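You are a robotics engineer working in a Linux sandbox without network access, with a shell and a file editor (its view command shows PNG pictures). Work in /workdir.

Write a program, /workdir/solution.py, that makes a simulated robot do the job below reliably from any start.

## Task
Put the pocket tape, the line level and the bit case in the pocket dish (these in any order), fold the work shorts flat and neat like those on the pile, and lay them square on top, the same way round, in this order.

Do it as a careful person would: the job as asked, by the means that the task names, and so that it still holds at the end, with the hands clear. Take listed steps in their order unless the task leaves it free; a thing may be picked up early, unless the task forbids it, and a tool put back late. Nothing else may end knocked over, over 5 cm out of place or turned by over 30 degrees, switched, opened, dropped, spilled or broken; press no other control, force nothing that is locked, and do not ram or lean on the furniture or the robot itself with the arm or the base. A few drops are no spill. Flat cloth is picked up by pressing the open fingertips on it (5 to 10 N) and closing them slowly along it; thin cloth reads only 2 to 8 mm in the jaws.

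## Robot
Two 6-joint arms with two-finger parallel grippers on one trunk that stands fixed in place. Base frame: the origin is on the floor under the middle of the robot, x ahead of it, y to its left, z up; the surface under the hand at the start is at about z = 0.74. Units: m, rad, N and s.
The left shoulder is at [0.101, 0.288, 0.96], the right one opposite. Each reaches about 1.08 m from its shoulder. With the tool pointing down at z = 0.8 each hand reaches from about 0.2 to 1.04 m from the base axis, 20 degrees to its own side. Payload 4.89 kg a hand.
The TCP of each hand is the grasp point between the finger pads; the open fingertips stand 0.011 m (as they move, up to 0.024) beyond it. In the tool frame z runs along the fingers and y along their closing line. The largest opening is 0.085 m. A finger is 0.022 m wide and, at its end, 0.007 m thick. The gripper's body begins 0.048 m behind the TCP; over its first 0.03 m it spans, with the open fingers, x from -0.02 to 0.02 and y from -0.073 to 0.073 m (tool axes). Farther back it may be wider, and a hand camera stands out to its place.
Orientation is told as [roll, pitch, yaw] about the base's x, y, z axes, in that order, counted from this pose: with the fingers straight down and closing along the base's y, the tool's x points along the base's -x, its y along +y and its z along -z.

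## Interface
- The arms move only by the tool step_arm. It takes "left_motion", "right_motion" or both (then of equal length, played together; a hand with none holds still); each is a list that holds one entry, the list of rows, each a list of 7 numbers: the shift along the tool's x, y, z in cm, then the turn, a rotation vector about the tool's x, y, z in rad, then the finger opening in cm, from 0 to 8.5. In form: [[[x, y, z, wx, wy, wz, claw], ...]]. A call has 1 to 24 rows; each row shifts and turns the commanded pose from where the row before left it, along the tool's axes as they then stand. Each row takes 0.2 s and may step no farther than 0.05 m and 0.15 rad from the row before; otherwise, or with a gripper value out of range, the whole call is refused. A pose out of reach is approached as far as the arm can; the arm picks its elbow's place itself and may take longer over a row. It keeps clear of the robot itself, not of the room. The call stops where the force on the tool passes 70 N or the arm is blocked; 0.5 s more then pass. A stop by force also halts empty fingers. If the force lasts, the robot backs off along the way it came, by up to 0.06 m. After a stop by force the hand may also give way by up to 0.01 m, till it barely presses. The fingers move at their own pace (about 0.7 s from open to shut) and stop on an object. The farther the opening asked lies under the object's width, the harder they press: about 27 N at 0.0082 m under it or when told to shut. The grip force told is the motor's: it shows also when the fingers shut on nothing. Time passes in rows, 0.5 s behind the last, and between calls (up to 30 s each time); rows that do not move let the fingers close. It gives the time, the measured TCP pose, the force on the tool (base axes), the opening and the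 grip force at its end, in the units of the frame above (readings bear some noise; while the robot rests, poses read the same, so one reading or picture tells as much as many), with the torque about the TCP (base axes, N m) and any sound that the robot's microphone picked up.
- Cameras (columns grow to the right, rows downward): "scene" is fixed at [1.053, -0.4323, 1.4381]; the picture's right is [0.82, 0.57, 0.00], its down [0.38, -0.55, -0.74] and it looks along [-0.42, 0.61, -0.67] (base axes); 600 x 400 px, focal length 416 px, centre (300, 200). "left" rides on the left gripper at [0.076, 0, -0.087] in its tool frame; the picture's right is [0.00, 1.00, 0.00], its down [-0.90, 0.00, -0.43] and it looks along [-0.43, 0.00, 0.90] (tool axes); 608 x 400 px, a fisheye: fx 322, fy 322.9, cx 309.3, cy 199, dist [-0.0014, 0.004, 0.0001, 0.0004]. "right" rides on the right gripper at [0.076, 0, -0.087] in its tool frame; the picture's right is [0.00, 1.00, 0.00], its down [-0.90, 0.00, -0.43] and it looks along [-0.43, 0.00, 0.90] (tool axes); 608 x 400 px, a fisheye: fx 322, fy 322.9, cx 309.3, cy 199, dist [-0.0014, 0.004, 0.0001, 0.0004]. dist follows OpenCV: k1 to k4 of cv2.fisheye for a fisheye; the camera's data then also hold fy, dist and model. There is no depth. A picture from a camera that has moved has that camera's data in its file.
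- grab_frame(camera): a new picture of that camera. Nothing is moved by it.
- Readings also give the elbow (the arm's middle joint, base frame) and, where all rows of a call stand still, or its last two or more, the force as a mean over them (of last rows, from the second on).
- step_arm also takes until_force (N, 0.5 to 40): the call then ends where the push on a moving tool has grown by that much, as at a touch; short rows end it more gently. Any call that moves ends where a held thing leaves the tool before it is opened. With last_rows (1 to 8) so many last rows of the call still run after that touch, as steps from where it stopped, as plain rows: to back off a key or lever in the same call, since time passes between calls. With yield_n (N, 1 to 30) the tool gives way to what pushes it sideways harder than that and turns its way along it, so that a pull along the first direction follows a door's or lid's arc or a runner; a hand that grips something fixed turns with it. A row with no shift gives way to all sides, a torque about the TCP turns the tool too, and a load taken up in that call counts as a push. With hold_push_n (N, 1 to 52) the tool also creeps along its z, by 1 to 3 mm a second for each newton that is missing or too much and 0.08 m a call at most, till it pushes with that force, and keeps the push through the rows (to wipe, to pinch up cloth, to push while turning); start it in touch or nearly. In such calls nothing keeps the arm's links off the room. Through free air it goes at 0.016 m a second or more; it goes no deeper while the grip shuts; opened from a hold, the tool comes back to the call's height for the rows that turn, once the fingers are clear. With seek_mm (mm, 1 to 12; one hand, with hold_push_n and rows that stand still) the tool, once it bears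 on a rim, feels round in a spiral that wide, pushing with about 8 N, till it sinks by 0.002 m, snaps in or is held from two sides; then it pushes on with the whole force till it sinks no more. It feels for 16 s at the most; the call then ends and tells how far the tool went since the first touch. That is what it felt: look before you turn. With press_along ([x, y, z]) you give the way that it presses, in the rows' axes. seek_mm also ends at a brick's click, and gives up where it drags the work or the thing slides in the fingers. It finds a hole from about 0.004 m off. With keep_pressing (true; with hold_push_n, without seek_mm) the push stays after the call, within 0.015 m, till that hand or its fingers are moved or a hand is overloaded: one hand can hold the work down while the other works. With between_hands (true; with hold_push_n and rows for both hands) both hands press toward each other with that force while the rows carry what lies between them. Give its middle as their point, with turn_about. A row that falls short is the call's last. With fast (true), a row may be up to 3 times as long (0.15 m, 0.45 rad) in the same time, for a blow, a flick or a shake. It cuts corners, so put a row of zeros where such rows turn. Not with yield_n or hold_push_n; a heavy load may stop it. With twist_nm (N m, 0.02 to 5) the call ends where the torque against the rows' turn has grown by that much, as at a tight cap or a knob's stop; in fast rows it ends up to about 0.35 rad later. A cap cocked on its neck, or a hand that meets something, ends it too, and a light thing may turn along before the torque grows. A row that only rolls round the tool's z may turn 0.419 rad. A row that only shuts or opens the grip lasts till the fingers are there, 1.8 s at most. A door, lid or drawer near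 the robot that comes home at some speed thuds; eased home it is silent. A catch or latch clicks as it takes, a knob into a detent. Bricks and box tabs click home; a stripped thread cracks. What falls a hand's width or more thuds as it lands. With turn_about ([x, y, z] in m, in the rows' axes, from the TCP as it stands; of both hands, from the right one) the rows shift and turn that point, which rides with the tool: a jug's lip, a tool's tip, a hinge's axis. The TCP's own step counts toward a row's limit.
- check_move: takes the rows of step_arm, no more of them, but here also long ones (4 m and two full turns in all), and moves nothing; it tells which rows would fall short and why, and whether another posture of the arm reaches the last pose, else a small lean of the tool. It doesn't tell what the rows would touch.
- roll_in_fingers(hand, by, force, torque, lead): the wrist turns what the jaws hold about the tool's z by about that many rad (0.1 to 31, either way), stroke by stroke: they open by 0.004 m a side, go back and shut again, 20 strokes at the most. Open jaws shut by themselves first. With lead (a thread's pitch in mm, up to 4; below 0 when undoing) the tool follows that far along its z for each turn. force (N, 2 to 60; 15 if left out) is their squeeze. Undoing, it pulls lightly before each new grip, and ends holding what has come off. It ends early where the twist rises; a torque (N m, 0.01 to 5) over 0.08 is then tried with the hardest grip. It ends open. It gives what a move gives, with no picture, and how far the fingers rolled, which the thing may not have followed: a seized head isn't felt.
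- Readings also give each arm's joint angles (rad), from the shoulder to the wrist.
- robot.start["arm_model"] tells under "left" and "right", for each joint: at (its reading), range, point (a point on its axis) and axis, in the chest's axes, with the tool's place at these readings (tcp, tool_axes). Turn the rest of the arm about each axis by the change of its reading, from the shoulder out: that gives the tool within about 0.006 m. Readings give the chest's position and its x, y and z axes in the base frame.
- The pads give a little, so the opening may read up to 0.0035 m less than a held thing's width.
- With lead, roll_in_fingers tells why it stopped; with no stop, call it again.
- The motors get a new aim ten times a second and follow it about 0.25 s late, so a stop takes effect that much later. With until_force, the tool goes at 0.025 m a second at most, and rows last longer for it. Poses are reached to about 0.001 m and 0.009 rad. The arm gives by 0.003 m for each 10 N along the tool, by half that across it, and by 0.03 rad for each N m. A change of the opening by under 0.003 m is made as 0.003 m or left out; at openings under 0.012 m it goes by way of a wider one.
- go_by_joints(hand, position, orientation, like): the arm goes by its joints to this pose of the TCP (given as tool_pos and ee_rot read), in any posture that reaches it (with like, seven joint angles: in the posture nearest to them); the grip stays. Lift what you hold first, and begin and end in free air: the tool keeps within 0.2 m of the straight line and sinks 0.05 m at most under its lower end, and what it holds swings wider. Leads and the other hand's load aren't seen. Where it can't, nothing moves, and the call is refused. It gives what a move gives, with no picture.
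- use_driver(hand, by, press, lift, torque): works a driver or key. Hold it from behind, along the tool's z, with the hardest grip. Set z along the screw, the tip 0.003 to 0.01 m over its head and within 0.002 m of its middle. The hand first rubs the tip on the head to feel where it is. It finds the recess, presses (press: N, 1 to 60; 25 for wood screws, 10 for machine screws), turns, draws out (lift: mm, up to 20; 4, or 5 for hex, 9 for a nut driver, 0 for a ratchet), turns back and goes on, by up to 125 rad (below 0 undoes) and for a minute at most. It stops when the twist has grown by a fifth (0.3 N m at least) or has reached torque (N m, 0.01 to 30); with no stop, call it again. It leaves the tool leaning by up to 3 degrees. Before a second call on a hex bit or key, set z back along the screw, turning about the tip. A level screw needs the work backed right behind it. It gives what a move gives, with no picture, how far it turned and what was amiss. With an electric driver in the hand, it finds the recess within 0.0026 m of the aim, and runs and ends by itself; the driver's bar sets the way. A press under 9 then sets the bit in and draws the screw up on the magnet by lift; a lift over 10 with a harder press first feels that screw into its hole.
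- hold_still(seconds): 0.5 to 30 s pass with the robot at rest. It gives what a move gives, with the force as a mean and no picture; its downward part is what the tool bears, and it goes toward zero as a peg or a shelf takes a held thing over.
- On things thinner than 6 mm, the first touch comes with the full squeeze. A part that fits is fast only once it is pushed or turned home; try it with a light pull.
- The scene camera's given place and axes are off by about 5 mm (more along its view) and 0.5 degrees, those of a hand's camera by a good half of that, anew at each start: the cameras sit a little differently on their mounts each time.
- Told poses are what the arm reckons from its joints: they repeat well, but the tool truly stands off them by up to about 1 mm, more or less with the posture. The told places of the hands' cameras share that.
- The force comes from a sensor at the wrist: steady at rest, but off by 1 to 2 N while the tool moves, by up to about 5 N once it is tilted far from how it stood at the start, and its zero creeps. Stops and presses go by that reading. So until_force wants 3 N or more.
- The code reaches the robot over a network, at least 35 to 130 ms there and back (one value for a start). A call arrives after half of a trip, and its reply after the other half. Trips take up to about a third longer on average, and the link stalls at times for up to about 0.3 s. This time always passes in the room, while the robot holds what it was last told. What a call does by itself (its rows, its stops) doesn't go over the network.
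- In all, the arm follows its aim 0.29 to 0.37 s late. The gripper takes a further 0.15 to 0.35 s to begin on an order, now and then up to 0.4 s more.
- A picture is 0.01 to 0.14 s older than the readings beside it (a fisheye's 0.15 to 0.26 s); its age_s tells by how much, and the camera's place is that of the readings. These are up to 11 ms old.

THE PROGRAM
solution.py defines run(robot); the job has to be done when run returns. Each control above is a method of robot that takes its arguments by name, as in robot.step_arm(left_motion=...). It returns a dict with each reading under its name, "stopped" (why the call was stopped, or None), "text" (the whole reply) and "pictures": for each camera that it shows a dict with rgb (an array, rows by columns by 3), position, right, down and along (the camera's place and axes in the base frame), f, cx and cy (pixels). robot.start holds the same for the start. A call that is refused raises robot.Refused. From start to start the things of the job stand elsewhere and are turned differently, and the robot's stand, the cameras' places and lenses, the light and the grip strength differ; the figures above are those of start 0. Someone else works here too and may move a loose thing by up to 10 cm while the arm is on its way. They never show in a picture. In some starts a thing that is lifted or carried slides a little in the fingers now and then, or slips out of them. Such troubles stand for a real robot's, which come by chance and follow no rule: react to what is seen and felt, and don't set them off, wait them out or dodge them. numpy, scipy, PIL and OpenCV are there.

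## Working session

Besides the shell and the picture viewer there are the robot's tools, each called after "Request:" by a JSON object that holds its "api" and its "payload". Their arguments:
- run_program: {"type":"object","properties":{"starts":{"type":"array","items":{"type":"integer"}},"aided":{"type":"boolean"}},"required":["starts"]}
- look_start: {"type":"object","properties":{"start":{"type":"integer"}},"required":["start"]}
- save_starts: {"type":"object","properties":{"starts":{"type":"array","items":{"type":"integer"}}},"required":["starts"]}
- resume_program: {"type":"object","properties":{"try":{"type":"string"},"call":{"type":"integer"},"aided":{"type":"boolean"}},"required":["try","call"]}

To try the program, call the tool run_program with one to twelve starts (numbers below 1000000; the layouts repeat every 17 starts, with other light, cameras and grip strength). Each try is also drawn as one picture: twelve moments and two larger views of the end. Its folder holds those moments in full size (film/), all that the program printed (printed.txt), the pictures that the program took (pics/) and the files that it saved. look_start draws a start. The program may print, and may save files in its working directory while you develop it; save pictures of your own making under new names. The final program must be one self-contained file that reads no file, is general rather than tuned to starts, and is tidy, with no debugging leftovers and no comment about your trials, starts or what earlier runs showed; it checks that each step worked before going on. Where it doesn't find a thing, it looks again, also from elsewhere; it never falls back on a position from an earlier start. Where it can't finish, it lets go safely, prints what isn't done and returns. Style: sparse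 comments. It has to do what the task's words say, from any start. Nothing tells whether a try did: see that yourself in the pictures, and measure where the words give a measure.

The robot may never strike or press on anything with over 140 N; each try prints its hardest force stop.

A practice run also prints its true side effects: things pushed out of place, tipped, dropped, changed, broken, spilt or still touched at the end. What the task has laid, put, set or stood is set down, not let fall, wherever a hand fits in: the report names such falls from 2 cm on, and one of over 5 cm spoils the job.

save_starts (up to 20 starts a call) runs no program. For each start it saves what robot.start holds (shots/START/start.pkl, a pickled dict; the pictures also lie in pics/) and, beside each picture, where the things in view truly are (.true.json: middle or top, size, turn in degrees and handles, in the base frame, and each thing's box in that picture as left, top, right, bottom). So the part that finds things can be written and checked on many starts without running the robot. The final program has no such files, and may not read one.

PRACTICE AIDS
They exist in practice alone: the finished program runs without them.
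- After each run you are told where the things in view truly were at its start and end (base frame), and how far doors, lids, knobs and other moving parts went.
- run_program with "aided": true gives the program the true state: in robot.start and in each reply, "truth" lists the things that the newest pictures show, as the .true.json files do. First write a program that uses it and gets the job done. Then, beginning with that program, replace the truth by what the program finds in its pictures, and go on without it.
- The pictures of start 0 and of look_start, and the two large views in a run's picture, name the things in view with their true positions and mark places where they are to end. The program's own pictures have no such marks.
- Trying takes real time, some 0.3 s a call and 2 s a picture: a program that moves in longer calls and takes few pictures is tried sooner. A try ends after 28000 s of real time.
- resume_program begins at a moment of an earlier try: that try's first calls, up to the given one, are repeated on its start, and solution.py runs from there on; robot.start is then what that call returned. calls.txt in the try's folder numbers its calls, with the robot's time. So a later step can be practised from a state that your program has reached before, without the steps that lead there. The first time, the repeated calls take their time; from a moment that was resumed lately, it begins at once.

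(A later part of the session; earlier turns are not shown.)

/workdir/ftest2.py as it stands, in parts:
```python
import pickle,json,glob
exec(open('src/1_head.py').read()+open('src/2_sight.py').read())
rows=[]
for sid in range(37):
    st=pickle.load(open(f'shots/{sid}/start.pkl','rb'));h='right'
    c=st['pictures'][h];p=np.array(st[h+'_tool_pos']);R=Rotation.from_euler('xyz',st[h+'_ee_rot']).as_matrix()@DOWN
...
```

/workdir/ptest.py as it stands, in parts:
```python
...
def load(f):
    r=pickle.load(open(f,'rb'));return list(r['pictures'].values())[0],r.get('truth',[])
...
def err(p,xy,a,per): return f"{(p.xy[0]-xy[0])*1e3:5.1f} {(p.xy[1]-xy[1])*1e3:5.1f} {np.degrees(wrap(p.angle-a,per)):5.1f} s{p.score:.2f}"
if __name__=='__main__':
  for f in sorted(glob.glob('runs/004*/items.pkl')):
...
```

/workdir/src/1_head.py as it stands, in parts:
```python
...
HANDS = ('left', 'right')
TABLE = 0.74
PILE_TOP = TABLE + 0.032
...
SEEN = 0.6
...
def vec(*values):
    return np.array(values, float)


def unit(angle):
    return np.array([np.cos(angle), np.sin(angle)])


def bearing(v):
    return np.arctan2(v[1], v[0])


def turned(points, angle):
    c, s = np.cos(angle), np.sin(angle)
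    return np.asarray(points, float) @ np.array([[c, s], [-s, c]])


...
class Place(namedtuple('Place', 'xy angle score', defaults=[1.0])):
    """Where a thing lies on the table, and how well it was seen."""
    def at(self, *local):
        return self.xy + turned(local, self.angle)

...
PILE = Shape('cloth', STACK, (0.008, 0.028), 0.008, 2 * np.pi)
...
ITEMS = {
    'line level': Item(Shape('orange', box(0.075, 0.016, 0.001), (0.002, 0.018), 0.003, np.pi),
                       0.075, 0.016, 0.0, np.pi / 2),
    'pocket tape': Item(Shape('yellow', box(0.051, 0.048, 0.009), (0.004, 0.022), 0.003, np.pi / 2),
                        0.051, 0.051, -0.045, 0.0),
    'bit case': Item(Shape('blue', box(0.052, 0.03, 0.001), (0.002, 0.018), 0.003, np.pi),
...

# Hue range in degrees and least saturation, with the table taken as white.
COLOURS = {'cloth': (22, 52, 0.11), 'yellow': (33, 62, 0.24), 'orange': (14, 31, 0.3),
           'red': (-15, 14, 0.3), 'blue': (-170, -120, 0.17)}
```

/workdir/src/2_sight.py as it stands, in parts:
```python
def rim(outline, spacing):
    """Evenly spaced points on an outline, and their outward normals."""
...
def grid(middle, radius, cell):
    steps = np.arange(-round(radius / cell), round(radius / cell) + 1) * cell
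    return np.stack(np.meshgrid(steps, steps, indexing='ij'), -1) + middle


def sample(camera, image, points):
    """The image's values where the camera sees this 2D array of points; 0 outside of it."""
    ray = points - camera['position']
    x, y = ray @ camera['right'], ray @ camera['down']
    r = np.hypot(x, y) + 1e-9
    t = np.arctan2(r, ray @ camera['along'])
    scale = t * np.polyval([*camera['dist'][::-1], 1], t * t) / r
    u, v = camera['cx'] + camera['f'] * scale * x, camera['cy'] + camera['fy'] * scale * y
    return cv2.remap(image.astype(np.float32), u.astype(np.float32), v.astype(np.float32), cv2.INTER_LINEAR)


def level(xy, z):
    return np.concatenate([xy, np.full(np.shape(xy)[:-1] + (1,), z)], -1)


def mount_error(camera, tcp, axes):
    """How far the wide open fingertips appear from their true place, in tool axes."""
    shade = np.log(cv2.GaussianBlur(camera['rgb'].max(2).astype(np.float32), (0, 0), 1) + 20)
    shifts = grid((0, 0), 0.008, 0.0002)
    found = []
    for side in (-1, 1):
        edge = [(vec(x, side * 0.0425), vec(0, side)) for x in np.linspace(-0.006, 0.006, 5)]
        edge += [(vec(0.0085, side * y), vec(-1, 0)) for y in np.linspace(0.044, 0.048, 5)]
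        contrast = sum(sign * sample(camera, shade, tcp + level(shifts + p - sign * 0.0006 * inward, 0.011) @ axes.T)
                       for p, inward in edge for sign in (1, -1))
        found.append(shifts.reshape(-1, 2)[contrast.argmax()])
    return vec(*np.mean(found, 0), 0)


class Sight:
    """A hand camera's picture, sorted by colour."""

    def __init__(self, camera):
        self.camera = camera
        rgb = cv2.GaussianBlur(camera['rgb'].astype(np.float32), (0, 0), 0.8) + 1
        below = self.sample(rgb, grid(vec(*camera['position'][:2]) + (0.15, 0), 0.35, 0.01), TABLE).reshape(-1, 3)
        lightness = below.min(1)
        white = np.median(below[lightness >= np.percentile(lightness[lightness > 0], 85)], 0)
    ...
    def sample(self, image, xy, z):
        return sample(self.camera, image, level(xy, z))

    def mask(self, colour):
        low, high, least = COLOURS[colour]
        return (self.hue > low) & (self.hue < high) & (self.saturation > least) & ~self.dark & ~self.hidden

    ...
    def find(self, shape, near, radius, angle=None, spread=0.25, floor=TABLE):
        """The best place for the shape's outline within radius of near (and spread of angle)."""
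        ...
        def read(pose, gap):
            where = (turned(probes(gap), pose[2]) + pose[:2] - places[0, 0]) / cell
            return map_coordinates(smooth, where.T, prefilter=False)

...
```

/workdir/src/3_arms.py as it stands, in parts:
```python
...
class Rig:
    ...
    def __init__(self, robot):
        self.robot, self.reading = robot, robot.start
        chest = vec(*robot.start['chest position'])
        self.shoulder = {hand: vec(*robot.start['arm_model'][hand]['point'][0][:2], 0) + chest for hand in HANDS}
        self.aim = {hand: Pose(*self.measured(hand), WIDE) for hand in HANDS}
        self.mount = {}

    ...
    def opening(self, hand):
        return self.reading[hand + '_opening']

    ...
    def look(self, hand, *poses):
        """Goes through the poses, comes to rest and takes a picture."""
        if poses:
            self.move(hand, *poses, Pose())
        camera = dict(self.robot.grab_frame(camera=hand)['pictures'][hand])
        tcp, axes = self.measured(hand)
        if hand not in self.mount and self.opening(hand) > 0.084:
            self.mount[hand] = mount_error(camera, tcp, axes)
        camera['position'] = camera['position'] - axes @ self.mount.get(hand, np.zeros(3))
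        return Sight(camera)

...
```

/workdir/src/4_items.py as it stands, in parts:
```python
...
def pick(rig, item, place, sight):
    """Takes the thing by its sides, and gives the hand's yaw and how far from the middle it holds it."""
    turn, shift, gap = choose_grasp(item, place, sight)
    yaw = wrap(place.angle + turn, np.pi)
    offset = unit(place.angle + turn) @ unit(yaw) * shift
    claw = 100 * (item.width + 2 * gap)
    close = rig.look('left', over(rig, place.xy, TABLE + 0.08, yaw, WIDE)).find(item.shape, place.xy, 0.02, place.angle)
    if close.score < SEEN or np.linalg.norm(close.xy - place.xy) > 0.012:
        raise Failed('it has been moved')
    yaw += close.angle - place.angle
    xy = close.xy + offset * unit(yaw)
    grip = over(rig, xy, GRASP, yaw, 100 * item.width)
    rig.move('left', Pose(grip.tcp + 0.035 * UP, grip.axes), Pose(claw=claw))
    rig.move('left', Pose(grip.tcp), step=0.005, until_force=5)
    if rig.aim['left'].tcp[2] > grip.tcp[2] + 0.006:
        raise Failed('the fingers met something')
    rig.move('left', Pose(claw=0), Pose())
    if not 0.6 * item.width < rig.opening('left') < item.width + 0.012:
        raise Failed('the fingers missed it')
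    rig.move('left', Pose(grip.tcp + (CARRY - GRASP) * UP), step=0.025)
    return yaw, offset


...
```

Request:
{"api": "run_program", "payload": {"starts": [2,4,7,11,9,12], "aided": true}}

```text
start 2: the program ran to its end; ended at 66 s after 42 calls; force stops 0; side effects: none; picture: runs/010_start2/film.png
truly, at the start (base frame, m): pocket tape middle [0.727, 0.221, 0.752], turned -175.0 degrees; dish top [0.964, 0.249, 0.744], turned -121.0 degrees; line level middle [0.748, 0.31, 0.749], turned -113.0 degrees; bit case middle [0.657, 0.338, 0.749], turned -178.0 degrees; work shorts middle [0.858, -0.19, 0.743], its own corners (two of the hem, then the upper outer ends) [[0.62, 0.127, 0.747], [0.62, -0.507, 0.746], [1.1, -0.388, 0.747], [1.099, 0.005, 0.751]], the middle of its top edge [1.1, -0.19, 0.742], 100% lying open
truly, at the end (base frame, m): pocket tape middle [0.927, 0.273, 0.756], turned 149.0 degrees; dish top [0.964, 0.249, 0.744], turned -121.0 degrees; line level middle [0.965, 0.258, 0.753], turned -121.0 degrees; bit case middle [1.003, 0.228, 0.753], turned 149.0 degrees; work shorts middle [0.858, -0.19, 0.743], its own corners (two of the hem, then the upper outer ends) [[0.62, 0.127, 0.747], [0.62, -0.507, 0.746], [1.1, -0.388, 0.747], [1.099, 0.005, 0.751]], the middle of its top edge [1.1, -0.19, 0.742], 100% lying open; pocket dish middle [0.964, 0.249, 0.755], turned -121.0 degrees
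missing []

start 4: the program ran to its end; ended at 98 s after 69 calls; force stops 0; side effects: none; picture: runs/010_start4/film.png
truly, at the start (base frame, m): pocket tape middle [0.755, 0.159, 0.752], turned -57.0 degrees; dish top [0.953, 0.234, 0.744], turned -118.0 degrees; line level middle [0.739, 0.356, 0.749], turned -77.0 degrees; bit case middle [0.649, 0.212, 0.749], turned -86.0 degrees; work shorts middle [0.858, -0.19, 0.743], its own corners (two of the hem, then the upper outer ends) [[0.62, 0.127, 0.747], [0.62, -0.507, 0.746], [1.1, -0.388, 0.747], [1.099, 0.005, 0.751]], the middle of its top edge [1.1, -0.19, 0.742], 100% lying open; pocket dish middle [0.953, 0.234, 0.755], turned -118.0 degrees
truly, at the end (base frame, m): pocket tape middle [0.914, 0.256, 0.756], turned -29.0 degrees; dish top [0.953, 0.234, 0.744], turned -118.0 degrees; line level middle [0.957, 0.234, 0.753], turned -118.0 degrees; bit case middle [0.649, 0.212, 0.749], turned -86.0 degrees; work shorts middle [0.858, -0.19, 0.743], its own corners (two of the hem, then the upper outer ends) [[0.62, 0.127, 0.747], [0.62, -0.507, 0.746], [1.1, -0.388, 0.747], [1.099, 0.005, 0.751]], the middle of its top edge [1.1, -0.19, 0.742], 100% lying open; pocket dish middle [0.953, 0.234, 0.755], turned -118.0 degrees
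Once more with the bit case: it has been moved
Once more with the bit case: it has been moved
Once more with the bit case: it has been moved
Once more with the bit case: it has been moved
Once more with the bit case: it has been moved
Once more with the bit case: it has been moved
missing ['bit case']

start 7: the program ran to its end; ended at 66 s after 42 calls; force stops 0; side effects: none; picture: runs/010_start7/film.png
truly, at the start (base frame, m): pocket tape middle [0.685, 0.25, 0.752], turned 74.0 degrees; dish top [0.893, 0.253, 0.744], turned -65.0 degrees; line level middle [0.724, 0.326, 0.749], turned -10.0 degrees; bit case middle [0.62, 0.162, 0.749], turned 69.0 degrees; work shorts middle [0.858, -0.19, 0.743], its own corners (two of the hem, then the upper outer ends) [[0.62, 0.127, 0.746], [0.62, -0.507, 0.746], [1.1, -0.388, 0.747], [1.099, 0.005, 0.75]], the middle of its top edge [1.1, -0.19, 0.742], 100% lying open; pocket dish middle [0.893, 0.253, 0.755], turned -65.0 degrees
truly, at the end (base frame, m): pocket tape middle [0.853, 0.239, 0.756], turned 115.0 degrees; dish top [0.893, 0.253, 0.744], turned -65.0 degrees; line level middle [0.893, 0.255, 0.753], turned -65.0 degrees; bit case middle [0.935, 0.278, 0.753], turned 25.0 degrees; work shorts middle [0.858, -0.19, 0.742], its own corners (two of the hem, then the upper outer ends) [[0.62, 0.127, 0.746], [0.62, -0.507, 0.745], [1.1, -0.389, 0.746], [1.099, 0.005, 0.75]], the middle of its top edge [1.1, -0.19, 0.742], 100% lying open; pocket dish middle [0.893, 0.253, 0.755], turned -65.0 degrees
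missing []

start 11: the program ran to its end; ended at 67 s after 42 calls; force stops 0; side effects: none; picture: runs/010_start11/film.png
truly, at the start (base frame, m): pocket tape middle [0.746, 0.377, 0.752], turned -140.0 degrees; dish top [0.941, 0.267, 0.744], turned -99.0 degrees; line level middle [0.775, 0.233, 0.749], turned 49.0 degrees; bit case middle [0.65, 0.294, 0.749], turned -127.0 degrees; work shorts middle [0.858, -0.14, 0.743], its own corners (two of the hem, then the upper outer ends) [[0.62, 0.177, 0.747], [0.62, -0.457, 0.746], [1.1, -0.338, 0.747], [1.099, 0.055, 0.751]], the middle of its top edge [1.1, -0.14, 0.742], 100% lying open
truly, at the end (base frame, m): pocket tape middle [0.897, 0.274, 0.756], turned 171.0 degrees; dish top [0.941, 0.267, 0.744], turned -99.0 degrees; line level middle [0.94, 0.266, 0.753], turned 80.0 degrees; bit case middle [0.984, 0.259, 0.753], turned 171.0 degrees; work shorts middle [0.858, -0.14, 0.743], its own corners (two of the hem, then the upper outer ends) [[0.62, 0.177, 0.747], [0.62, -0.457, 0.746], [1.1, -0.338, 0.747], [1.099, 0.055, 0.751]], the middle of its top edge [1.1, -0.14, 0.742], 100% lying open; pocket dish middle [0.941, 0.267, 0.755], turned -99.0 degrees
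missing []

start 9: the program ran to its end; ended at 85 s after 52 calls; force stops 0; side effects: none; picture: runs/010_start9/film.png
truly, at the start (base frame, m): pocket tape middle [0.74, 0.167, 0.752], turned 41.0 degrees; dish top [0.956, 0.234, 0.744], turned -89.0 degrees; line level middle [0.738, 0.287, 0.749], turned 111.0 degrees; bit case middle [0.639, 0.171, 0.749], turned -25.0 degrees; work shorts middle [0.858, -0.19, 0.743], its own corners (two of the hem, then the upper outer ends) [[0.62, 0.127, 0.747], [0.62, -0.507, 0.746], [1.1, -0.388, 0.747], [1.099, 0.005, 0.751]], the middle of its top edge [1.1, -0.19, 0.742], 100% lying open
truly, at the end (base frame, m): pocket tape middle [0.912, 0.235, 0.756], turned 3.0 degrees; dish top [0.956, 0.234, 0.744], turned -89.0 degrees; line level middle [0.957, 0.233, 0.753], turned 91.0 degrees; bit case middle [1.002, 0.236, 0.753], turned 1.0 degrees; work shorts middle [0.858, -0.19, 0.743], its own corners (two of the hem, then the upper outer ends) [[0.62, 0.127, 0.747], [0.62, -0.507, 0.746], [1.1, -0.388, 0.747], [1.099, 0.005, 0.751]], the middle of its top edge [1.1, -0.19, 0.742], 100% lying open; pocket dish middle [0.956, 0.234, 0.755], turned -89.0 degrees
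Once more with the line level: stopped in row 2 (left hand): the held thing left the tool; the commanded pose is now the measured one
missing []

start 12: the program ran to its end; ended at 71 s after 46 calls; force stops 0; side effects: none; picture: runs/010_start12/film.png
truly, at the start (base frame, m): pocket tape middle [0.734, 0.175, 0.752], turned -62.0 degrees; dish top [0.922, 0.257, 0.744], turned -61.0 degrees; line level middle [0.689, 0.315, 0.749], turned -173.0 degrees; bit case middle [0.638, 0.182, 0.749], turned -81.0 degrees; work shorts middle [0.858, -0.19, 0.743], its own corners (two of the hem, then the upper outer ends) [[0.62, 0.127, 0.747], [0.62, -0.507, 0.746], [1.1, -0.388, 0.747], [1.099, 0.005, 0.751]], the middle of its top edge [1.1, -0.19, 0.742], 100% lying open; pocket dish middle [0.922, 0.257, 0.755], turned -61.0 degrees
truly, at the end (base frame, m): pocket tape middle [0.881, 0.241, 0.756], turned -61.0 degrees; dish top [0.922, 0.257, 0.744], turned -61.0 degrees; line level middle [0.918, 0.256, 0.753], turned 119.0 degrees; bit case middle [0.962, 0.278, 0.753], turned -151.0 degrees; work shorts middle [0.858, -0.19, 0.743], its own corners (two of the hem, then the upper outer ends) [[0.62, 0.127, 0.747], [0.62, -0.507, 0.746], [1.1, -0.388, 0.747], [1.099, 0.005, 0.751]], the middle of its top edge [1.1, -0.19, 0.742], 100% lying open; pocket dish middle [0.922, 0.257, 0.755], turned -61.0 degrees
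missing []
```

```bash
cd /workdir && sed -n '/^2[5-9] /,/^3[6] /p' runs/010_start4/log.txt | head -40; echo; sed -n 1,32p runs/010_start9/log.txt; python3 - <<'E'
import pickle,cv2,numpy as np,glob
fs=sorted(glob.glob('runs/010_start4/c*.pkl'))[6:9]+sorted(glob.glob('runs/010_start9/c*.pkl'))[1:4]
ims=[]
for f in fs:
    im=np.ascontiguousarray(list(pickle.load(open(f,'rb'))['pictures'].values())[0]['rgb'][:,:,::-1]);cv2.putText(im,f[5:],(3,14),0,.5,(0,255,255),1);ims.append(im)
cv2.imwrite('v/a.png',cv2.resize(np.vstack([np.hstack(ims[:3]),np.hstack(ims[3:])]),None,fx=.8,fy=.8))
E
```

```text
25 36.9 pick l[0.756, 0.167, 0.764] F0.2 op47.9 
26 38.0 pick l[0.756, 0.167, 0.808] F-1.3 op47.9 
27 40.1 put l[0.907, 0.26, 0.808] F-0.8 op47.9 
28 look left put<fill_dish
    find DISH [0.952  0.2397] -0.501 0.95
29 43.0 put l[0.908, 0.26, 0.768] F0.7 op47.9 stopped in row 10 (left hand): the force on the tool changed by as much as was asked; the commanded pose now lies on the row's line, as far along as the tool got
30 44.2 set_free l[0.908, 0.26, 0.768] F0.4 op59.8 
31 45.3 set_free l[0.907, 0.26, 0.839] F-0.4 op59.8 
32 47.6 survey l[0.78, 0.301, 1.1] F-0.6 op85.3 
33 look left survey<fill_dish
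    find DISH [0.9467 0.2384] -0.492 1.0
    find orange [0.9532 0.2365] 1.078 0.79
    find blue [0.6404 0.216 ] -1.507 1.0
    find yellow [0.9114 0.2579] -0.535 0.99
34 51.2 pick l[0.64, 0.217, 0.831] F0.3 op84.7 
35 look left pick<fill_dish
    find blue [0.6537 0.2193] -1.516 1.0
36 52.1 set_free l[0.64, 0.217, 0.831] F0.6 op84.7 

1 1.1  l[0.601, 0.284, 1.064] F0.2 op85.1 
2 2.9 survey l[0.78, 0.3, 1.1] F-0.1 op85.1 
3 look left survey<fill_dish
    find DISH [0.9574 0.2354] 0.025 1.0
    find orange [0.7402 0.2889] -1.213 1.0
    find yellow [0.7421 0.1697] 0.732 0.69
    find blue [0.6425 0.1727] -0.424 0.99
4 6.3 pick l[0.74, 0.289, 0.831] F-0.2 op85.1 
5 look left pick<fill_dish
    find orange [0.7384 0.2883] -1.206 1.0
6 8.5 pick l[0.738, 0.288, 0.802] F0.5 op37.6 
7 10.9 pick l[0.738, 0.288, 0.767] F-0.2 op37.6 
8 12.7 pick l[0.738, 0.288, 0.767] F-0.2 op16.1 
9 14.2 pick l[0.738, 0.289, 0.811] F-0.6 op0.0 stopped in row 2 (left hand): the held thing left the tool; the commanded pose is now the measured one
10 15.6 set_free l[0.738, 0.289, 0.811] F-0.6 op12.1 
11 16.6 set_free l[0.738, 0.289, 0.844] F-0.1 op12.1 
12 19.4 survey l[0.78, 0.3, 1.1] F-0.6 op85.1 
13 look left survey<fill_dish
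    find DISH [0.9573 0.2353] 0.026 1.0
    find orange [0.7403 0.2887] -1.23 1.0
    find yellow [0.7415 0.1695] 0.743 0.75
    find blue [0.6421 0.1727] -0.435 0.99
14 22.8 pick l[0.741, 0.289, 0.831] F0.4 op85.1 
15 look left pick<fill_dish
    find orange [0.7386 0.2885] -1.233 1.0
16 25.4 pick l[0.739, 0.289, 0.802] F0.0 op38.1 
17 27.8 pick l[0.739, 0.29, 0.767] F0.3 op38.1 
18 29.4 pick l[0.738, 0.29, 0.767] F0.3 op16.1 
19 30.7 pick l[0.738, 0.288, 0.811] F-0.5 op16.1 
20 33.1 put l[0.957, 0.234, 0.811] F0.2 op16.1 
21 look left put<fill_dish
    find DISH [0.9562 0.232 ] 0.031 0.87
```

View /workdir/v/a.png

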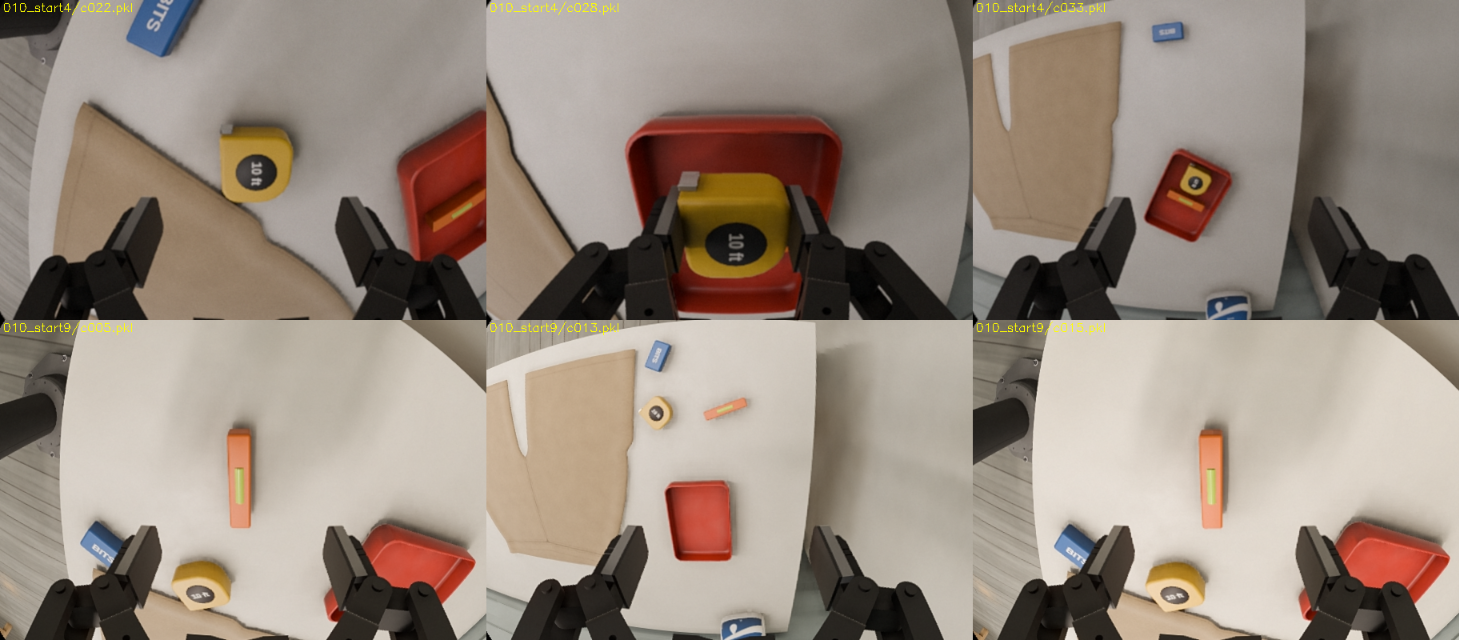

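```bash
cd /workdir && cat > ftest3.py <<'E'
import pickle,json,glob
src=open('src/1_head.py').read()+open('src/2_sight.py').read()
exec(src.replace("return vec(*np.mean(found, 0), 0)","return np.array(found)"))
ims=[]
for d in sorted(glob.glob('runs/010*')):
    o=[]
    for f in sorted(glob.glob(d+'/c*.pkl'))[:5]:
        r=pickle.load(open(f,'rb'));c=dict(r['pictures']['left']);p,R,cl=r['aim']['left']
        if cl<8: continue
        c['position']=p+R@vec(.076,0,-.087)
        o.append((mount_error(c,p,R)*1e3).round(1).tolist())
        if len(o)==1:
            g=grid((0,0),.06,.0003);im=sample(c,c['rgb'],p+level(g,.011)@R.T).astype(np.uint8)[100:300,:,::-1].copy()
            for s in(-1,1): cv2.drawMarker(im,(int(200+s*.0425/.0003),int(100+.0085/.0003)),(0,0,255),cv2.MARKER_CROSS,9,1)
            ims.append(im)
    print(d,*o)
cv2.imwrite('v/a.png',np.vstack([np.hstack(ims[:3]),np.hstack(ims[3:])]))
E
python3 ftest3.py
```

```text
runs/010_start11 [[-1.8, -1.2], [-2.6, 1.2]] [[-2.6, -0.8], [-2.8, 1.6]] [[-3.0, -1.8], [-3.2, 1.0]] [[-2.6, -1.4], [-3.4, 1.2]]
runs/010_start12 [[0.8, 0.4], [-7.8, -7.6]] [[0.8, 0.2], [1.0, 0.0]] [[0.6, 0.2], [-8.0, -7.6]] [[0.6, 0.0], [0.8, 0.0]]
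runs/010_start2 [[1.0, 4.6], [-4.2, -6.8]] [[1.0, 5.4], [0.8, 4.8]] [[0.6, 4.6], [-8.0, -6.8]] [[1.0, 5.2], [0.8, 4.8]]
runs/010_start4 [[0.8, -1.0], [-7.8, -7.0]] [[0.8, -1.2], [1.4, 2.6]]
runs/010_start7 [[-1.6, -0.2], [-8.0, -7.6]] [[-1.8, -0.6], [-2.2, 0.4]] [[-1.8, 0.2], [-8.0, -7.6]] [[-2.4, -0.2], [-2.2, 0.8]]
runs/010_start9 [[-3.8, -2.2], [-8.0, -8.0]] [[-4.8, -3.0], [-4.4, -4.0]] [[-4.4, -3.2], [-5.0, -8.0]] [[-4.0, -2.4], [-4.0, -3.8]]
```

View /workdir/v/a.png

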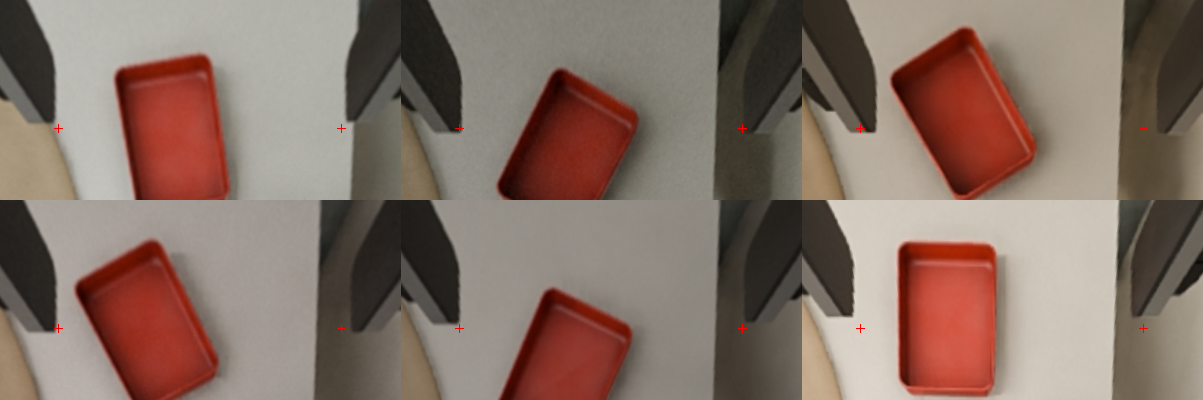

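```bash
cd /workdir && python3 - <<'E'
s=open('src/2_sight.py').read()
s=s.replace('''true place, in tool axes."""''','''true place, in tool axes; None if the two disagree."""''')
s=s.replace("    return vec(*np.mean(found, 0), 0)\n","    return vec(*np.mean(found, 0), 0) if (np.abs(found[0] - found[1]) < (0.0015, 0.005)).all() else None\n")
open('src/2_sight.py','w').write(s)
s=open('src/3_arms.py').read()
s=s.replace("self.mount = {}","self.mount_errors = {hand: [] for hand in HANDS}")
a=s.index("        if hand not in self.mount");b=s.index("        return Sight(camera)")
s=s[:a]+'''        error = mount_error(camera, tcp, axes) if self.opening(hand) > 0.084 else None
        if error is not None:
            self.mount_errors[hand].append(error)
        if self.mount_errors[hand]:
            camera['position'] = camera['position'] - axes @ np.median(self.mount_errors[hand], 0)
'''+s[b:]
open('src/3_arms.py','w').write(s)
s=open('src/4_items.py').read()
s=s.replace("if close.score < SEEN or np.linalg.norm(close.xy - place.xy) > 0.012:","if close.score < SEEN:")
open('src/4_items.py','w').write(s)
E
cat > itest.py <<'E'
import pickle,json,glob,sys
exec(open('src/1_head.py').read()+open('src/2_sight.py').read())
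from geo import project
out=[]
for sid in range(37):
    st=pickle.load(open(f'shots/{sid}/start.pkl','rb'));c=st['pictures']['left'];s=Sight(c)
    T={t['name']:t for t in json.load(open(f'shots/{sid}/pics/000_left.true.json'))['things']}
    if 'pocket tape' not in T: continue
    t=T['pocket tape'];pts=vec(*t['centre'][:2])+np.array([[unit(a)*.019 for a in np.arange(0,6.28,.3)]])
    if s.sample(s.hidden,pts,.764).mean()>.1: continue
    cl=vec(.7,.0)+grid((0,0),.03,.01)
    o=[]
    for th in(.24,.18,.13):
        COLOURS['yellow']=(33,62,th);p=s.find(ITEMS['pocket tape'].shape,vec(.82,.3),.3);o.append(f"{p.score:.2f}/{np.linalg.norm(p.xy-t['centre'][:2])*1e3:.0f}")
    print(sid,'tape',np.median(s.sample(s.hue,pts,.764)).round(),np.median(s.sample(s.saturation,pts,.764)).round(2),'cloth',np.median(s.sample(s.hue,cl,.744)).round(),np.median(s.sample(s.saturation,cl,.744)).round(2),*o)
E
python3 itest.py
```

```text
0 tape 43.0 0.54 cloth 33.0 0.22 1.00/4 1.00/4 0.82/6
1 tape 40.0 0.37 cloth 33.0 0.18 1.00/2 0.98/0 0.82/1
3 tape 41.0 0.38 cloth 32.0 0.2 1.00/4 1.00/4 1.00/5
4 tape 42.0 0.51 cloth 34.0 0.26 0.98/4 0.97/4 0.92/4
5 tape 42.0 0.48 cloth 33.0 0.22 1.00/5 1.00/5 1.00/4
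6 tape 44.0 0.69 cloth 33.0 0.25 0.95/4 0.88/4 0.80/6
7 tape 43.0 0.58 cloth 33.0 0.25 1.00/3 1.00/2 0.99/2
8 tape 46.0 0.8 cloth 34.0 0.28 1.00/3 1.00/3 0.88/4
9 tape 40.0 0.36 cloth 34.0 0.21 1.00/5 1.00/6 1.00/6
10 tape 43.0 0.53 cloth 34.0 0.2 1.00/5 1.00/5 1.00/5
11 tape 41.0 0.44 cloth 29.0 0.14 0.97/4 0.80/6 0.72/9
12 tape 44.0 0.59 cloth 34.0 0.25 0.99/3 1.00/4 0.98/4
13 tape 44.0 0.73 cloth 33.0 0.31 0.98/7 0.91/6 0.85/6
14 tape 43.0 0.47 cloth 35.0 0.19 1.00/5 1.00/5 1.00/5
15 tape 41.0 0.39 cloth 34.0 0.2 1.00/5 1.00/5 1.00/5
16 tape 44.0 0.59 cloth 33.0 0.23 1.00/3 1.00/3 0.82/2
17 tape 44.0 0.68 cloth 33.0 0.27 0.98/4 0.74/4 0.65/7
18 tape 43.0 0.49 cloth 33.0 0.21 0.87/4 0.90/4 0.95/3
19 tape 43.0 0.62 cloth 33.0 0.28 1.00/1 0.95/3 0.76/3
20 tape 45.0 0.69 cloth 34.0 0.26 1.00/4 1.00/4 0.93/5
22 tape 42.0 0.44 cloth 34.0 0.21 1.00/5 1.00/5 0.97/3
23 tape 43.0 0.53 cloth 33.0 0.2 1.00/5 0.99/4 0.89/4
24 tape 44.0 0.61 cloth 34.0 0.27 1.00/1 0.96/2 0.85/3
25 tape 43.0 0.51 cloth 33.0 0.2 1.00/2 1.00/2 1.00/2
27 tape 44.0 0.66 cloth 33.0 0.24 1.00/5 0.98/6 0.88/7
28 tape 44.0 0.67 cloth 33.0 0.27 1.00/5 1.00/5 0.99/6
29 tape 44.0 0.58 cloth 35.0 0.28 1.00/2 0.96/4 1.00/1
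30 tape 43.0 0.55 cloth 35.0 0.25 1.00/3 1.00/3 0.95/4
31 tape 44.0 0.64 cloth 33.0 0.26 0.96/5 0.96/5 0.96/6
32 tape 42.0 0.46 cloth 33.0 0.23 1.00/2 1.00/2 0.99/2
33 tape 44.0 0.59 cloth 34.0 0.2 1.00/4 0.99/4 0.88/5
34 tape 43.0 0.49 cloth 34.0 0.18 1.00/4 1.00/4 0.93/3
36 tape 41.0 0.44 cloth 34.0 0.23 1.00/3 1.00/3 0.86/6
```

```bash
cd /workdir && cat > etest.py <<'E'
import pickle,json,glob,sys
exec(open('src/1_head.py').read()+open('src/2_sight.py').read())
ims=[];ims2=[]
for sid in(1,10,26,6,8):
    r=pickle.load(open(f'runs/009_start{sid}/placed.pkl','rb'));c=r['pictures']['right']
    t=max([t for t in pickle.load(open(f'runs/009_start{sid}/pile.pkl','rb'))['truth'] if t['name']=='folded shorts'],key=lambda t:t['centre'][2])
    P=Place(vec(*t['centre'][:2]),np.radians(t['yaw']+90))
    g=grid((0,0),.21,.0013)[::-1,::-1]
    im=sample(c,c['rgb'],level(P.xy+turned(g,P.angle),.78))
    v=np.log(im.sum(2)+10)
    d=cv2.GaussianBlur(v,(0,0),5)-cv2.GaussianBlur(v,(0,0),1.2)
    ims.append(im.astype(np.uint8)[:,:,::-1]);ims2.append(cv2.cvtColor(np.clip(128-d*1500,0,255).astype(np.uint8),cv2.COLOR_GRAY2BGR))
cv2.imwrite('v/a.png',np.vstack([np.hstack(ims),np.hstack(ims2)]))
E
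python3 etest.py
```

```text
(no output)
```

View /workdir/v/a.png

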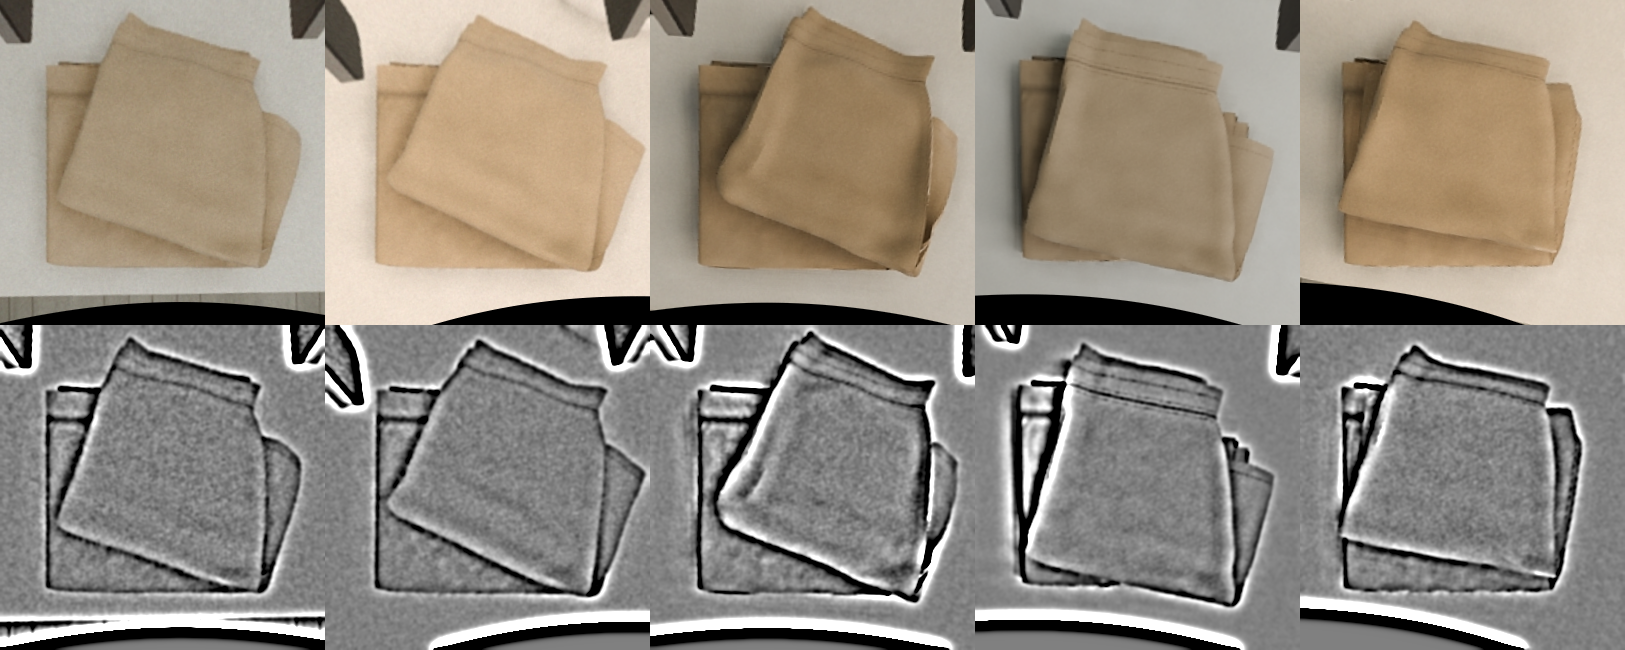

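```bash
cd /workdir && python3 - <<'E'
h=open('src/1_head.py').read()
a=h.index("# Hue range")
h=h[:a]+'''# Hue range in degrees, and the least saturations to try, with the table taken as white.
COLOURS = {'cloth': (22, 52, (0.12, 0.08)), 'yellow': (33, 62, (0.3, 0.18)), 'orange': (14, 31, (0.3,)),
           'red': (-15, 14, (0.3,)), 'blue': (-170, -120, (0.17,))}
'''
open('src/1_head.py','w').write(h)
s=open('src/2_sight.py').read()
a=s.index("class Sight:")
head,body=s[:a],s[a:]
b=body.index("    def mask(")
body=body[:b]+'''    def mask(self, colour, least):
        low, high, _ = COLOURS[colour]
        mask = (self.hue > low) & (self.hue < high) & (self.saturation > least) & ~self.dark & ~self.hidden
        if colour == 'orange':
            between = cv2.morphologyEx(mask.astype(np.uint8), cv2.MORPH_CLOSE, np.ones((25, 25))) > 0
            mask |= between & (self.hue > 30) & (self.hue < 90) & (self.saturation > 0.25)
        return mask if colour == 'cloth' else binary_fill_holes(mask)

    def clutter(self, xy):
        """1 where anything stands on the table, else 0."""
        coloured = (self.saturation > 0.13) & ~self.hidden
        return np.minimum(*(self.sample(coloured, xy, TABLE + height) for height in (0.002, 0.016)))

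    def shadows(self, xy, z):
        """How much darker each of these places is than its surroundings."""
        shade = np.log(self.sample(self.camera['rgb'].sum(2), xy, z) + 10)
        return np.clip(cv2.GaussianBlur(shade, (0, 0), 3) - cv2.GaussianBlur(shade, (0, 0), 0.8), 0, 0.06)

    def find(self, shape, near, radius, angle=None, spread=0.25, floor=TABLE):
        """The best place for the shape within radius of near (and spread of angle)."""
        size = np.linalg.norm(shape.outline, axis=1).max()
        step = min(0.2, 2 * shape.grain / size)
        if angle is None:
            angles = np.arange(-0.5, 0.5, step / shape.period) * shape.period
        else:
            angles = angle + np.arange(-round(spread / step), round(spread / step) + 1) * step
        places = grid(near, radius + size + 4 * shape.grain, shape.grain / 2)
        found = []
        for least in COLOURS[shape.colour][2]:
            evidence = np.where(self.mask(shape.colour, least), 1.0, np.where(self.hidden, 0.0, -1.0))
            plan = np.minimum(*(self.sample(evidence, places, floor + height) for height in shape.heights))
            found.append(match(shape, cv2.GaussianBlur(plan, (0, 0), 1.2), places, angles))
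        return max(found, key=lambda place: place.score)
'''
head+='''def match(shape, plan, places, angles):
    """Fits the outline to a plan that is +1 on the thing, -1 beside it and 0 where it can't be told."""
    cell = shape.grain / 2
    points, normals = rim(shape.outline, shape.grain)
    signs = np.repeat([1.0, -1.0], len(points))
    half = int(np.linalg.norm(points, axis=1).max() / cell) + 5
    smooth = spline_filter(plan)

    def probes(angle, gap):
        return turned(np.vstack([points - normals * gap, points + normals * gap]), angle)

    def read(pose, gap):
        return map_coordinates(smooth, (probes(pose[2], gap) + pose[:2] - places[0, 0]).T / cell, prefilter=False)

    best = (-np.inf,)
    for angle in angles:
        kernel = np.zeros((2 * half + 1,) * 2, np.float32)
        np.add.at(kernel, tuple(np.rint(probes(angle, 3 * cell) / cell + half).astype(int).T), signs)
        _, score, _, (j, i) = cv2.minMaxLoc(cv2.matchTemplate(plan, kernel, cv2.TM_CCORR))
        best = max(best, (score, *places[i + half, j + half], angle))
    simplex = best[1:] + np.vstack([np.zeros(3), np.diag([cell, cell, 2 / half])])
    pose = minimize(lambda p: -signs @ (read(p, cell) + read(p, 2 * cell)), simplex[0], method='Nelder-Mead',
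                    options={'initial_simplex': simplex, 'xatol': 1e-4, 'fatol': 0.01}).x
    values = read(pose, 3 * cell)
    return Place(pose[:2], pose[2], signs @ values / max(np.abs(values).sum(), 0.3 * len(values)))


'''
open('src/2_sight.py','w').write(head+body)
E
python3 ptest.py
cat > etest2.py <<'E'
import pickle,json,glob,sys
exec(open('src/1_head.py').read()+open('src/2_sight.py').read()+open('src/3_arms.py').read())
EDGES = np.array([[(-0.136, -0.1), (-0.136, 0.145)], [(-0.12, 0.156), (0.12, 0.156)], [(0.136, 0.14), (0.136, -0.03)]])
def pack_on_pile(sight, bare, pile, guess, cell=.002):
    places = grid(pile.xy, 0.32, cell)
    before = cv2.dilate(bare.shadows(places, PILE_TOP + 0.01), np.ones((5, 5)))
    lines = np.clip(sight.shadows(places, PILE_TOP + 0.01) - 0.8 * before, 0, None)
    def strength(ends, plan):
        pts = ends[..., :1, :] + np.linspace(0, 1, 40)[:, None] * (ends[..., 1:, :] - ends[..., :1, :])
        return map_coordinates(plan, np.moveaxis(pts - places[0, 0], -1, 0) / cell, order=1).mean(-1)
    broad = cv2.GaussianBlur(lines, (0, 0), 3)
    shifts = grid(guess.xy, 0.06, 0.005).reshape(-1, 1, 1, 2)
    rough = np.concatenate([turned(EDGES, guess.angle + a) + shifts for a in np.arange(-0.4, 0.41, 0.03)])
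    rough = rough[np.sqrt(strength(rough, broad)).sum(-1).argmax()]
    edges = []
    for a, b in rough:
        across = unit(bearing(b - a) + np.pi / 2)
        tries = vec(a, b) + grid((0, 0), 0.02, 0.001).reshape(-1, 2, 1) * across
        s=strength(tries, lines)
        edges.append(tries[s.argmax()]);print(round(s.max(),3),end=' ')
    return np.array(edges),rough,lines,places
if __name__=='__main__':
  ims=[]
  for sid in(1,10,26,6,8):
    r=pickle.load(open(f'runs/009_start{sid}/placed.pkl','rb'));c=r['pictures']['right']
    b=pickle.load(open(f'runs/009_start{sid}/pile.pkl','rb'));bare=Sight(b['pictures']['right'])
    P=bare.find(PILE,vec(.8,-.67),.2)
    e,ro,lines,places=pack_on_pile(Sight(c),bare,P,Place(P.xy,P.angle-.15));print()
    im=cv2.cvtColor((lines*4000).clip(0,255).astype(np.uint8),cv2.COLOR_GRAY2BGR)
    for E_,col in((ro,(255,0,0)),(e,(0,0,255))):
        for a,b in E_:
            for p in(a,b): cv2.circle(im,tuple(int(v) for v in((p-places[0,0])/.002)[::-1]),2,col,-1)
    ims.append(im[::-1,::-1])
  cv2.imwrite('v/a.png',np.hstack(ims))
E
python3 etest2.py
```

```text
start0 |   0.5  -5.4   0.3 s1.00 |  -0.4  -4.0  -0.0 s1.00 |   0.2  -5.4   0.1 s1.00 |   1.1  -4.0   0.2 s1.00 | 0.5
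start2 |   0.1   2.8   0.3 s1.00 |   0.7   6.1  -1.9 s1.00 |   0.8   3.2   0.7 s1.00 |   0.2   3.8   0.1 s1.00 | 0.5
start3 |  -3.8  -5.0  -0.6 s1.00 |  -1.0  -3.2   1.9 s1.00 |  -2.7  -4.7   0.6 s1.00 |  -3.0  -3.5   0.3 s1.00 | 0.5
start4 |  -4.8   1.8  -0.3 s1.00 |  -3.7  -1.4   3.3 s1.00 |  -5.2   0.5  -0.2 s1.00 |  -2.7   0.9   0.0 s1.00 | 0.5
start5 |   5.1  -2.5   0.4 s1.00 |   5.5  -2.8  -0.8 s1.00 |   5.3  -2.8  -0.6 s1.00 |   5.8  -3.1   0.0 s1.00 | 0.4
start6 |   3.5  -0.9   0.1 s1.00 |   3.2  -0.4  -2.3 s0.99 |   2.7  -1.2   0.5 s1.00 |   3.9  -0.5  -0.2 s1.00 | 0.4
start7 |   3.3   0.7  -0.3 s1.00 |   4.3   2.4   3.9 s1.00 |   2.9   1.0   0.2 s1.00 |   2.6   0.4  -0.0 s1.00 | 0.4
start8 |   2.4  -4.0  -0.4 s1.00 |   6.6  -3.9  -1.2 s1.00 |   3.2  -2.8   0.5 s1.00 |  -0.2  -2.6  -0.1 s1.00 | 0.4
runs/004_start0/shorts.pkl   0.2   2.2   0.1 s1.00 0.5
runs/004_start2/shorts.pkl  -0.9   1.9   0.5 s1.00 0.5
runs/004_start3/shorts.pkl  -3.7  -1.4  -0.1 s1.00 0.5
runs/004_start4/shorts.pkl  -4.1  -1.8   0.0 s0.99 0.4
runs/004_start5/shorts.pkl  -2.8   2.7  -0.2 s1.00 0.4
runs/004_start6/shorts.pkl   4.4  -1.0   0.1 s0.99 0.5
runs/004_start7/shorts.pkl   3.0   3.9  -0.0 s0.99 0.5
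runs/004_start8/shorts.pkl   0.9   0.9  -0.0 s1.00 0.5
runs/004_start0/pile.pkl   0.4  -1.8  -1.1 s1.00 0.1
runs/004_start2/pile.pkl  -0.4   3.1   0.7 s1.00 0.1
runs/004_start3/pile.pkl  -3.0  -1.7   0.0 s1.00 0.1
runs/004_start4/pile.pkl  -3.5  -1.3   0.2 s0.99 0.1
runs/004_start5/pile.pkl  -1.5   2.1  -0.6 s1.00 0.1
runs/004_start6/pile.pkl   4.9   0.0   0.1 s1.00 0.1
runs/004_start7/pile.pkl   2.1   2.8   0.1 s1.00 0.2
runs/004_start8/pile.pkl   0.7   1.5   0.1 s1.00 0.1
runs/009_start1/pile.pkl  -0.7  -0.4  -0.5 s1.00 0.1
runs/009_start10/pile.pkl  -3.5  -7.5  -0.5 s1.00 0.1
runs/009_start26/pile.pkl  -2.9  -3.7  -0.5 s1.00 0.1
runs/009_start6/pile.pkl   5.8   1.5  -0.0 s1.00 0.1
runs/009_start7/pile.pkl   3.5   3.7   0.1 s1.00 0.1
runs/009_start8/pile.pkl   0.4   2.2  -0.0 s1.00 0.1
runs/008_start1/half.pkl [0.91  0.029] -1.775 0.3 [[0.232, 0.007], [0.5, -0.188], [0.454, -0.025], [0.388, -0.078], [0.316, 0.093]]
runs/008_start10/half.pkl [0.853 0.092] -1.395 0.96 [[-0.008, -0.258], [-0.003, -0.309], [0.473, -0.186], [0.464, -0.172], [0.458, 0.007]]
runs/008_start26/half.pkl [0.912 0.085] -1.658 0.98 [[-0.006, -0.286], [-0.003, -0.304], [0.474, -0.18], [0.47, -0.17], [0.458, 0.012]]
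runs/008_start6/half.pkl [0.813 0.109] -1.374 0.25 [[0.251, -0.012], [0.487, -0.289], [0.511, -0.095], [0.43, -0.133], [0.392, 0.045]]
runs/008_start7/half.pkl [0.792 0.08 ] -1.111 0.8 [[0.002, -0.25], [0.006, -0.301], [0.47, -0.192], [0.461, -0.181], [0.458, -0.003]]
runs/008_start8/half.pkl [0.901 0.201] -1.61 0.88 [[-0.008, -0.239], [0.001, -0.309], [0.481, -0.192], [0.469, -0.175], [0.471, -0.004]]
runs/009_start1/half.pkl [0.86  0.158] -1.395 0.97 [[0.002, -0.3], [0.002, -0.309], [0.48, -0.186], [0.477, -0.178], [0.47, 0.006]]
runs/009_start10/half.pkl [0.853 0.104] -1.384 0.97 [[-0.003, -0.295], [-0.001, -0.307], [0.476, -0.181], [0.47, -0.171], [0.46, 0.012]]
runs/009_start26/half.pkl [0.846 0.104] -1.362 0.94 [[-0.006, -0.285], [-0.001, -0.297], [0.474, -0.184], [0.471, -0.175], [0.464, 0.008]]
runs/009_start6/half.pkl [0.864 0.157] -1.392 0.96 [[0.002, -0.305], [-0.001, -0.314], [0.476, -0.193], [0.475, -0.175], [0.464, 0.0]]
runs/009_start7/half.pkl [0.863 0.102] -1.375 0.81 [[-0.007, -0.308], [-0.006, -0.315], [0.472, -0.197], [0.469, -0.188], [0.461, -0.002]]
runs/009_start8/half.pkl [0.865 0.207] -1.409 0.98 [[-0.002, -0.29], [0.006, -0.308], [0.482, -0.185], [0.476, -0.177], [0.467, 0.007]]
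runs/008_start1/folded.pkl [ 0.841 -0.295] 0.834 0.41 [[0.125, -0.149], [-0.146, 0.151], [-0.096, 0.011], [-0.01, 0.052], [0.01, -0.136]]
runs/008_start10/folded.pkl [ 0.827 -0.253] 0.686 0.89 [[0.08, -0.114], [0.033, -0.152], [0.147, -0.04], [0.138, -0.024], [0.143, 0.154]]
runs/008_start26/folded.pkl [ 0.924 -0.299] 1.497 0.58 [[-0.08, 0.024], [-0.054, 0.088], [-0.058, -0.131], [-0.043, -0.132], [0.029, -0.074]]
runs/008_start6/folded.pkl [ 0.847 -0.3  ] 0.779 0.44 [[0.109, 0.068], [-0.15, 0.156], [-0.081, -0.063], [-0.056, 0.022], [0.101, -0.079]]
runs/008_start7/folded.pkl [ 0.833 -0.261] 0.697 0.76 [[0.057, -0.097], [-0.012, -0.134], [0.138, -0.042], [0.128, -0.026], [0.139, 0.152]]
runs/008_start8/folded.pkl [ 0.844 -0.134] 0.65 0.68 [[0.059, -0.096], [0.015, -0.151], [0.131, -0.047], [0.134, -0.009], [0.129, 0.137]]
0.039 0.034 0.047 
0.055 0.006 0.004 
0.045 0.048 0.052 
0.038 0.047 0.05 
0.015 0.031 0.046 
```

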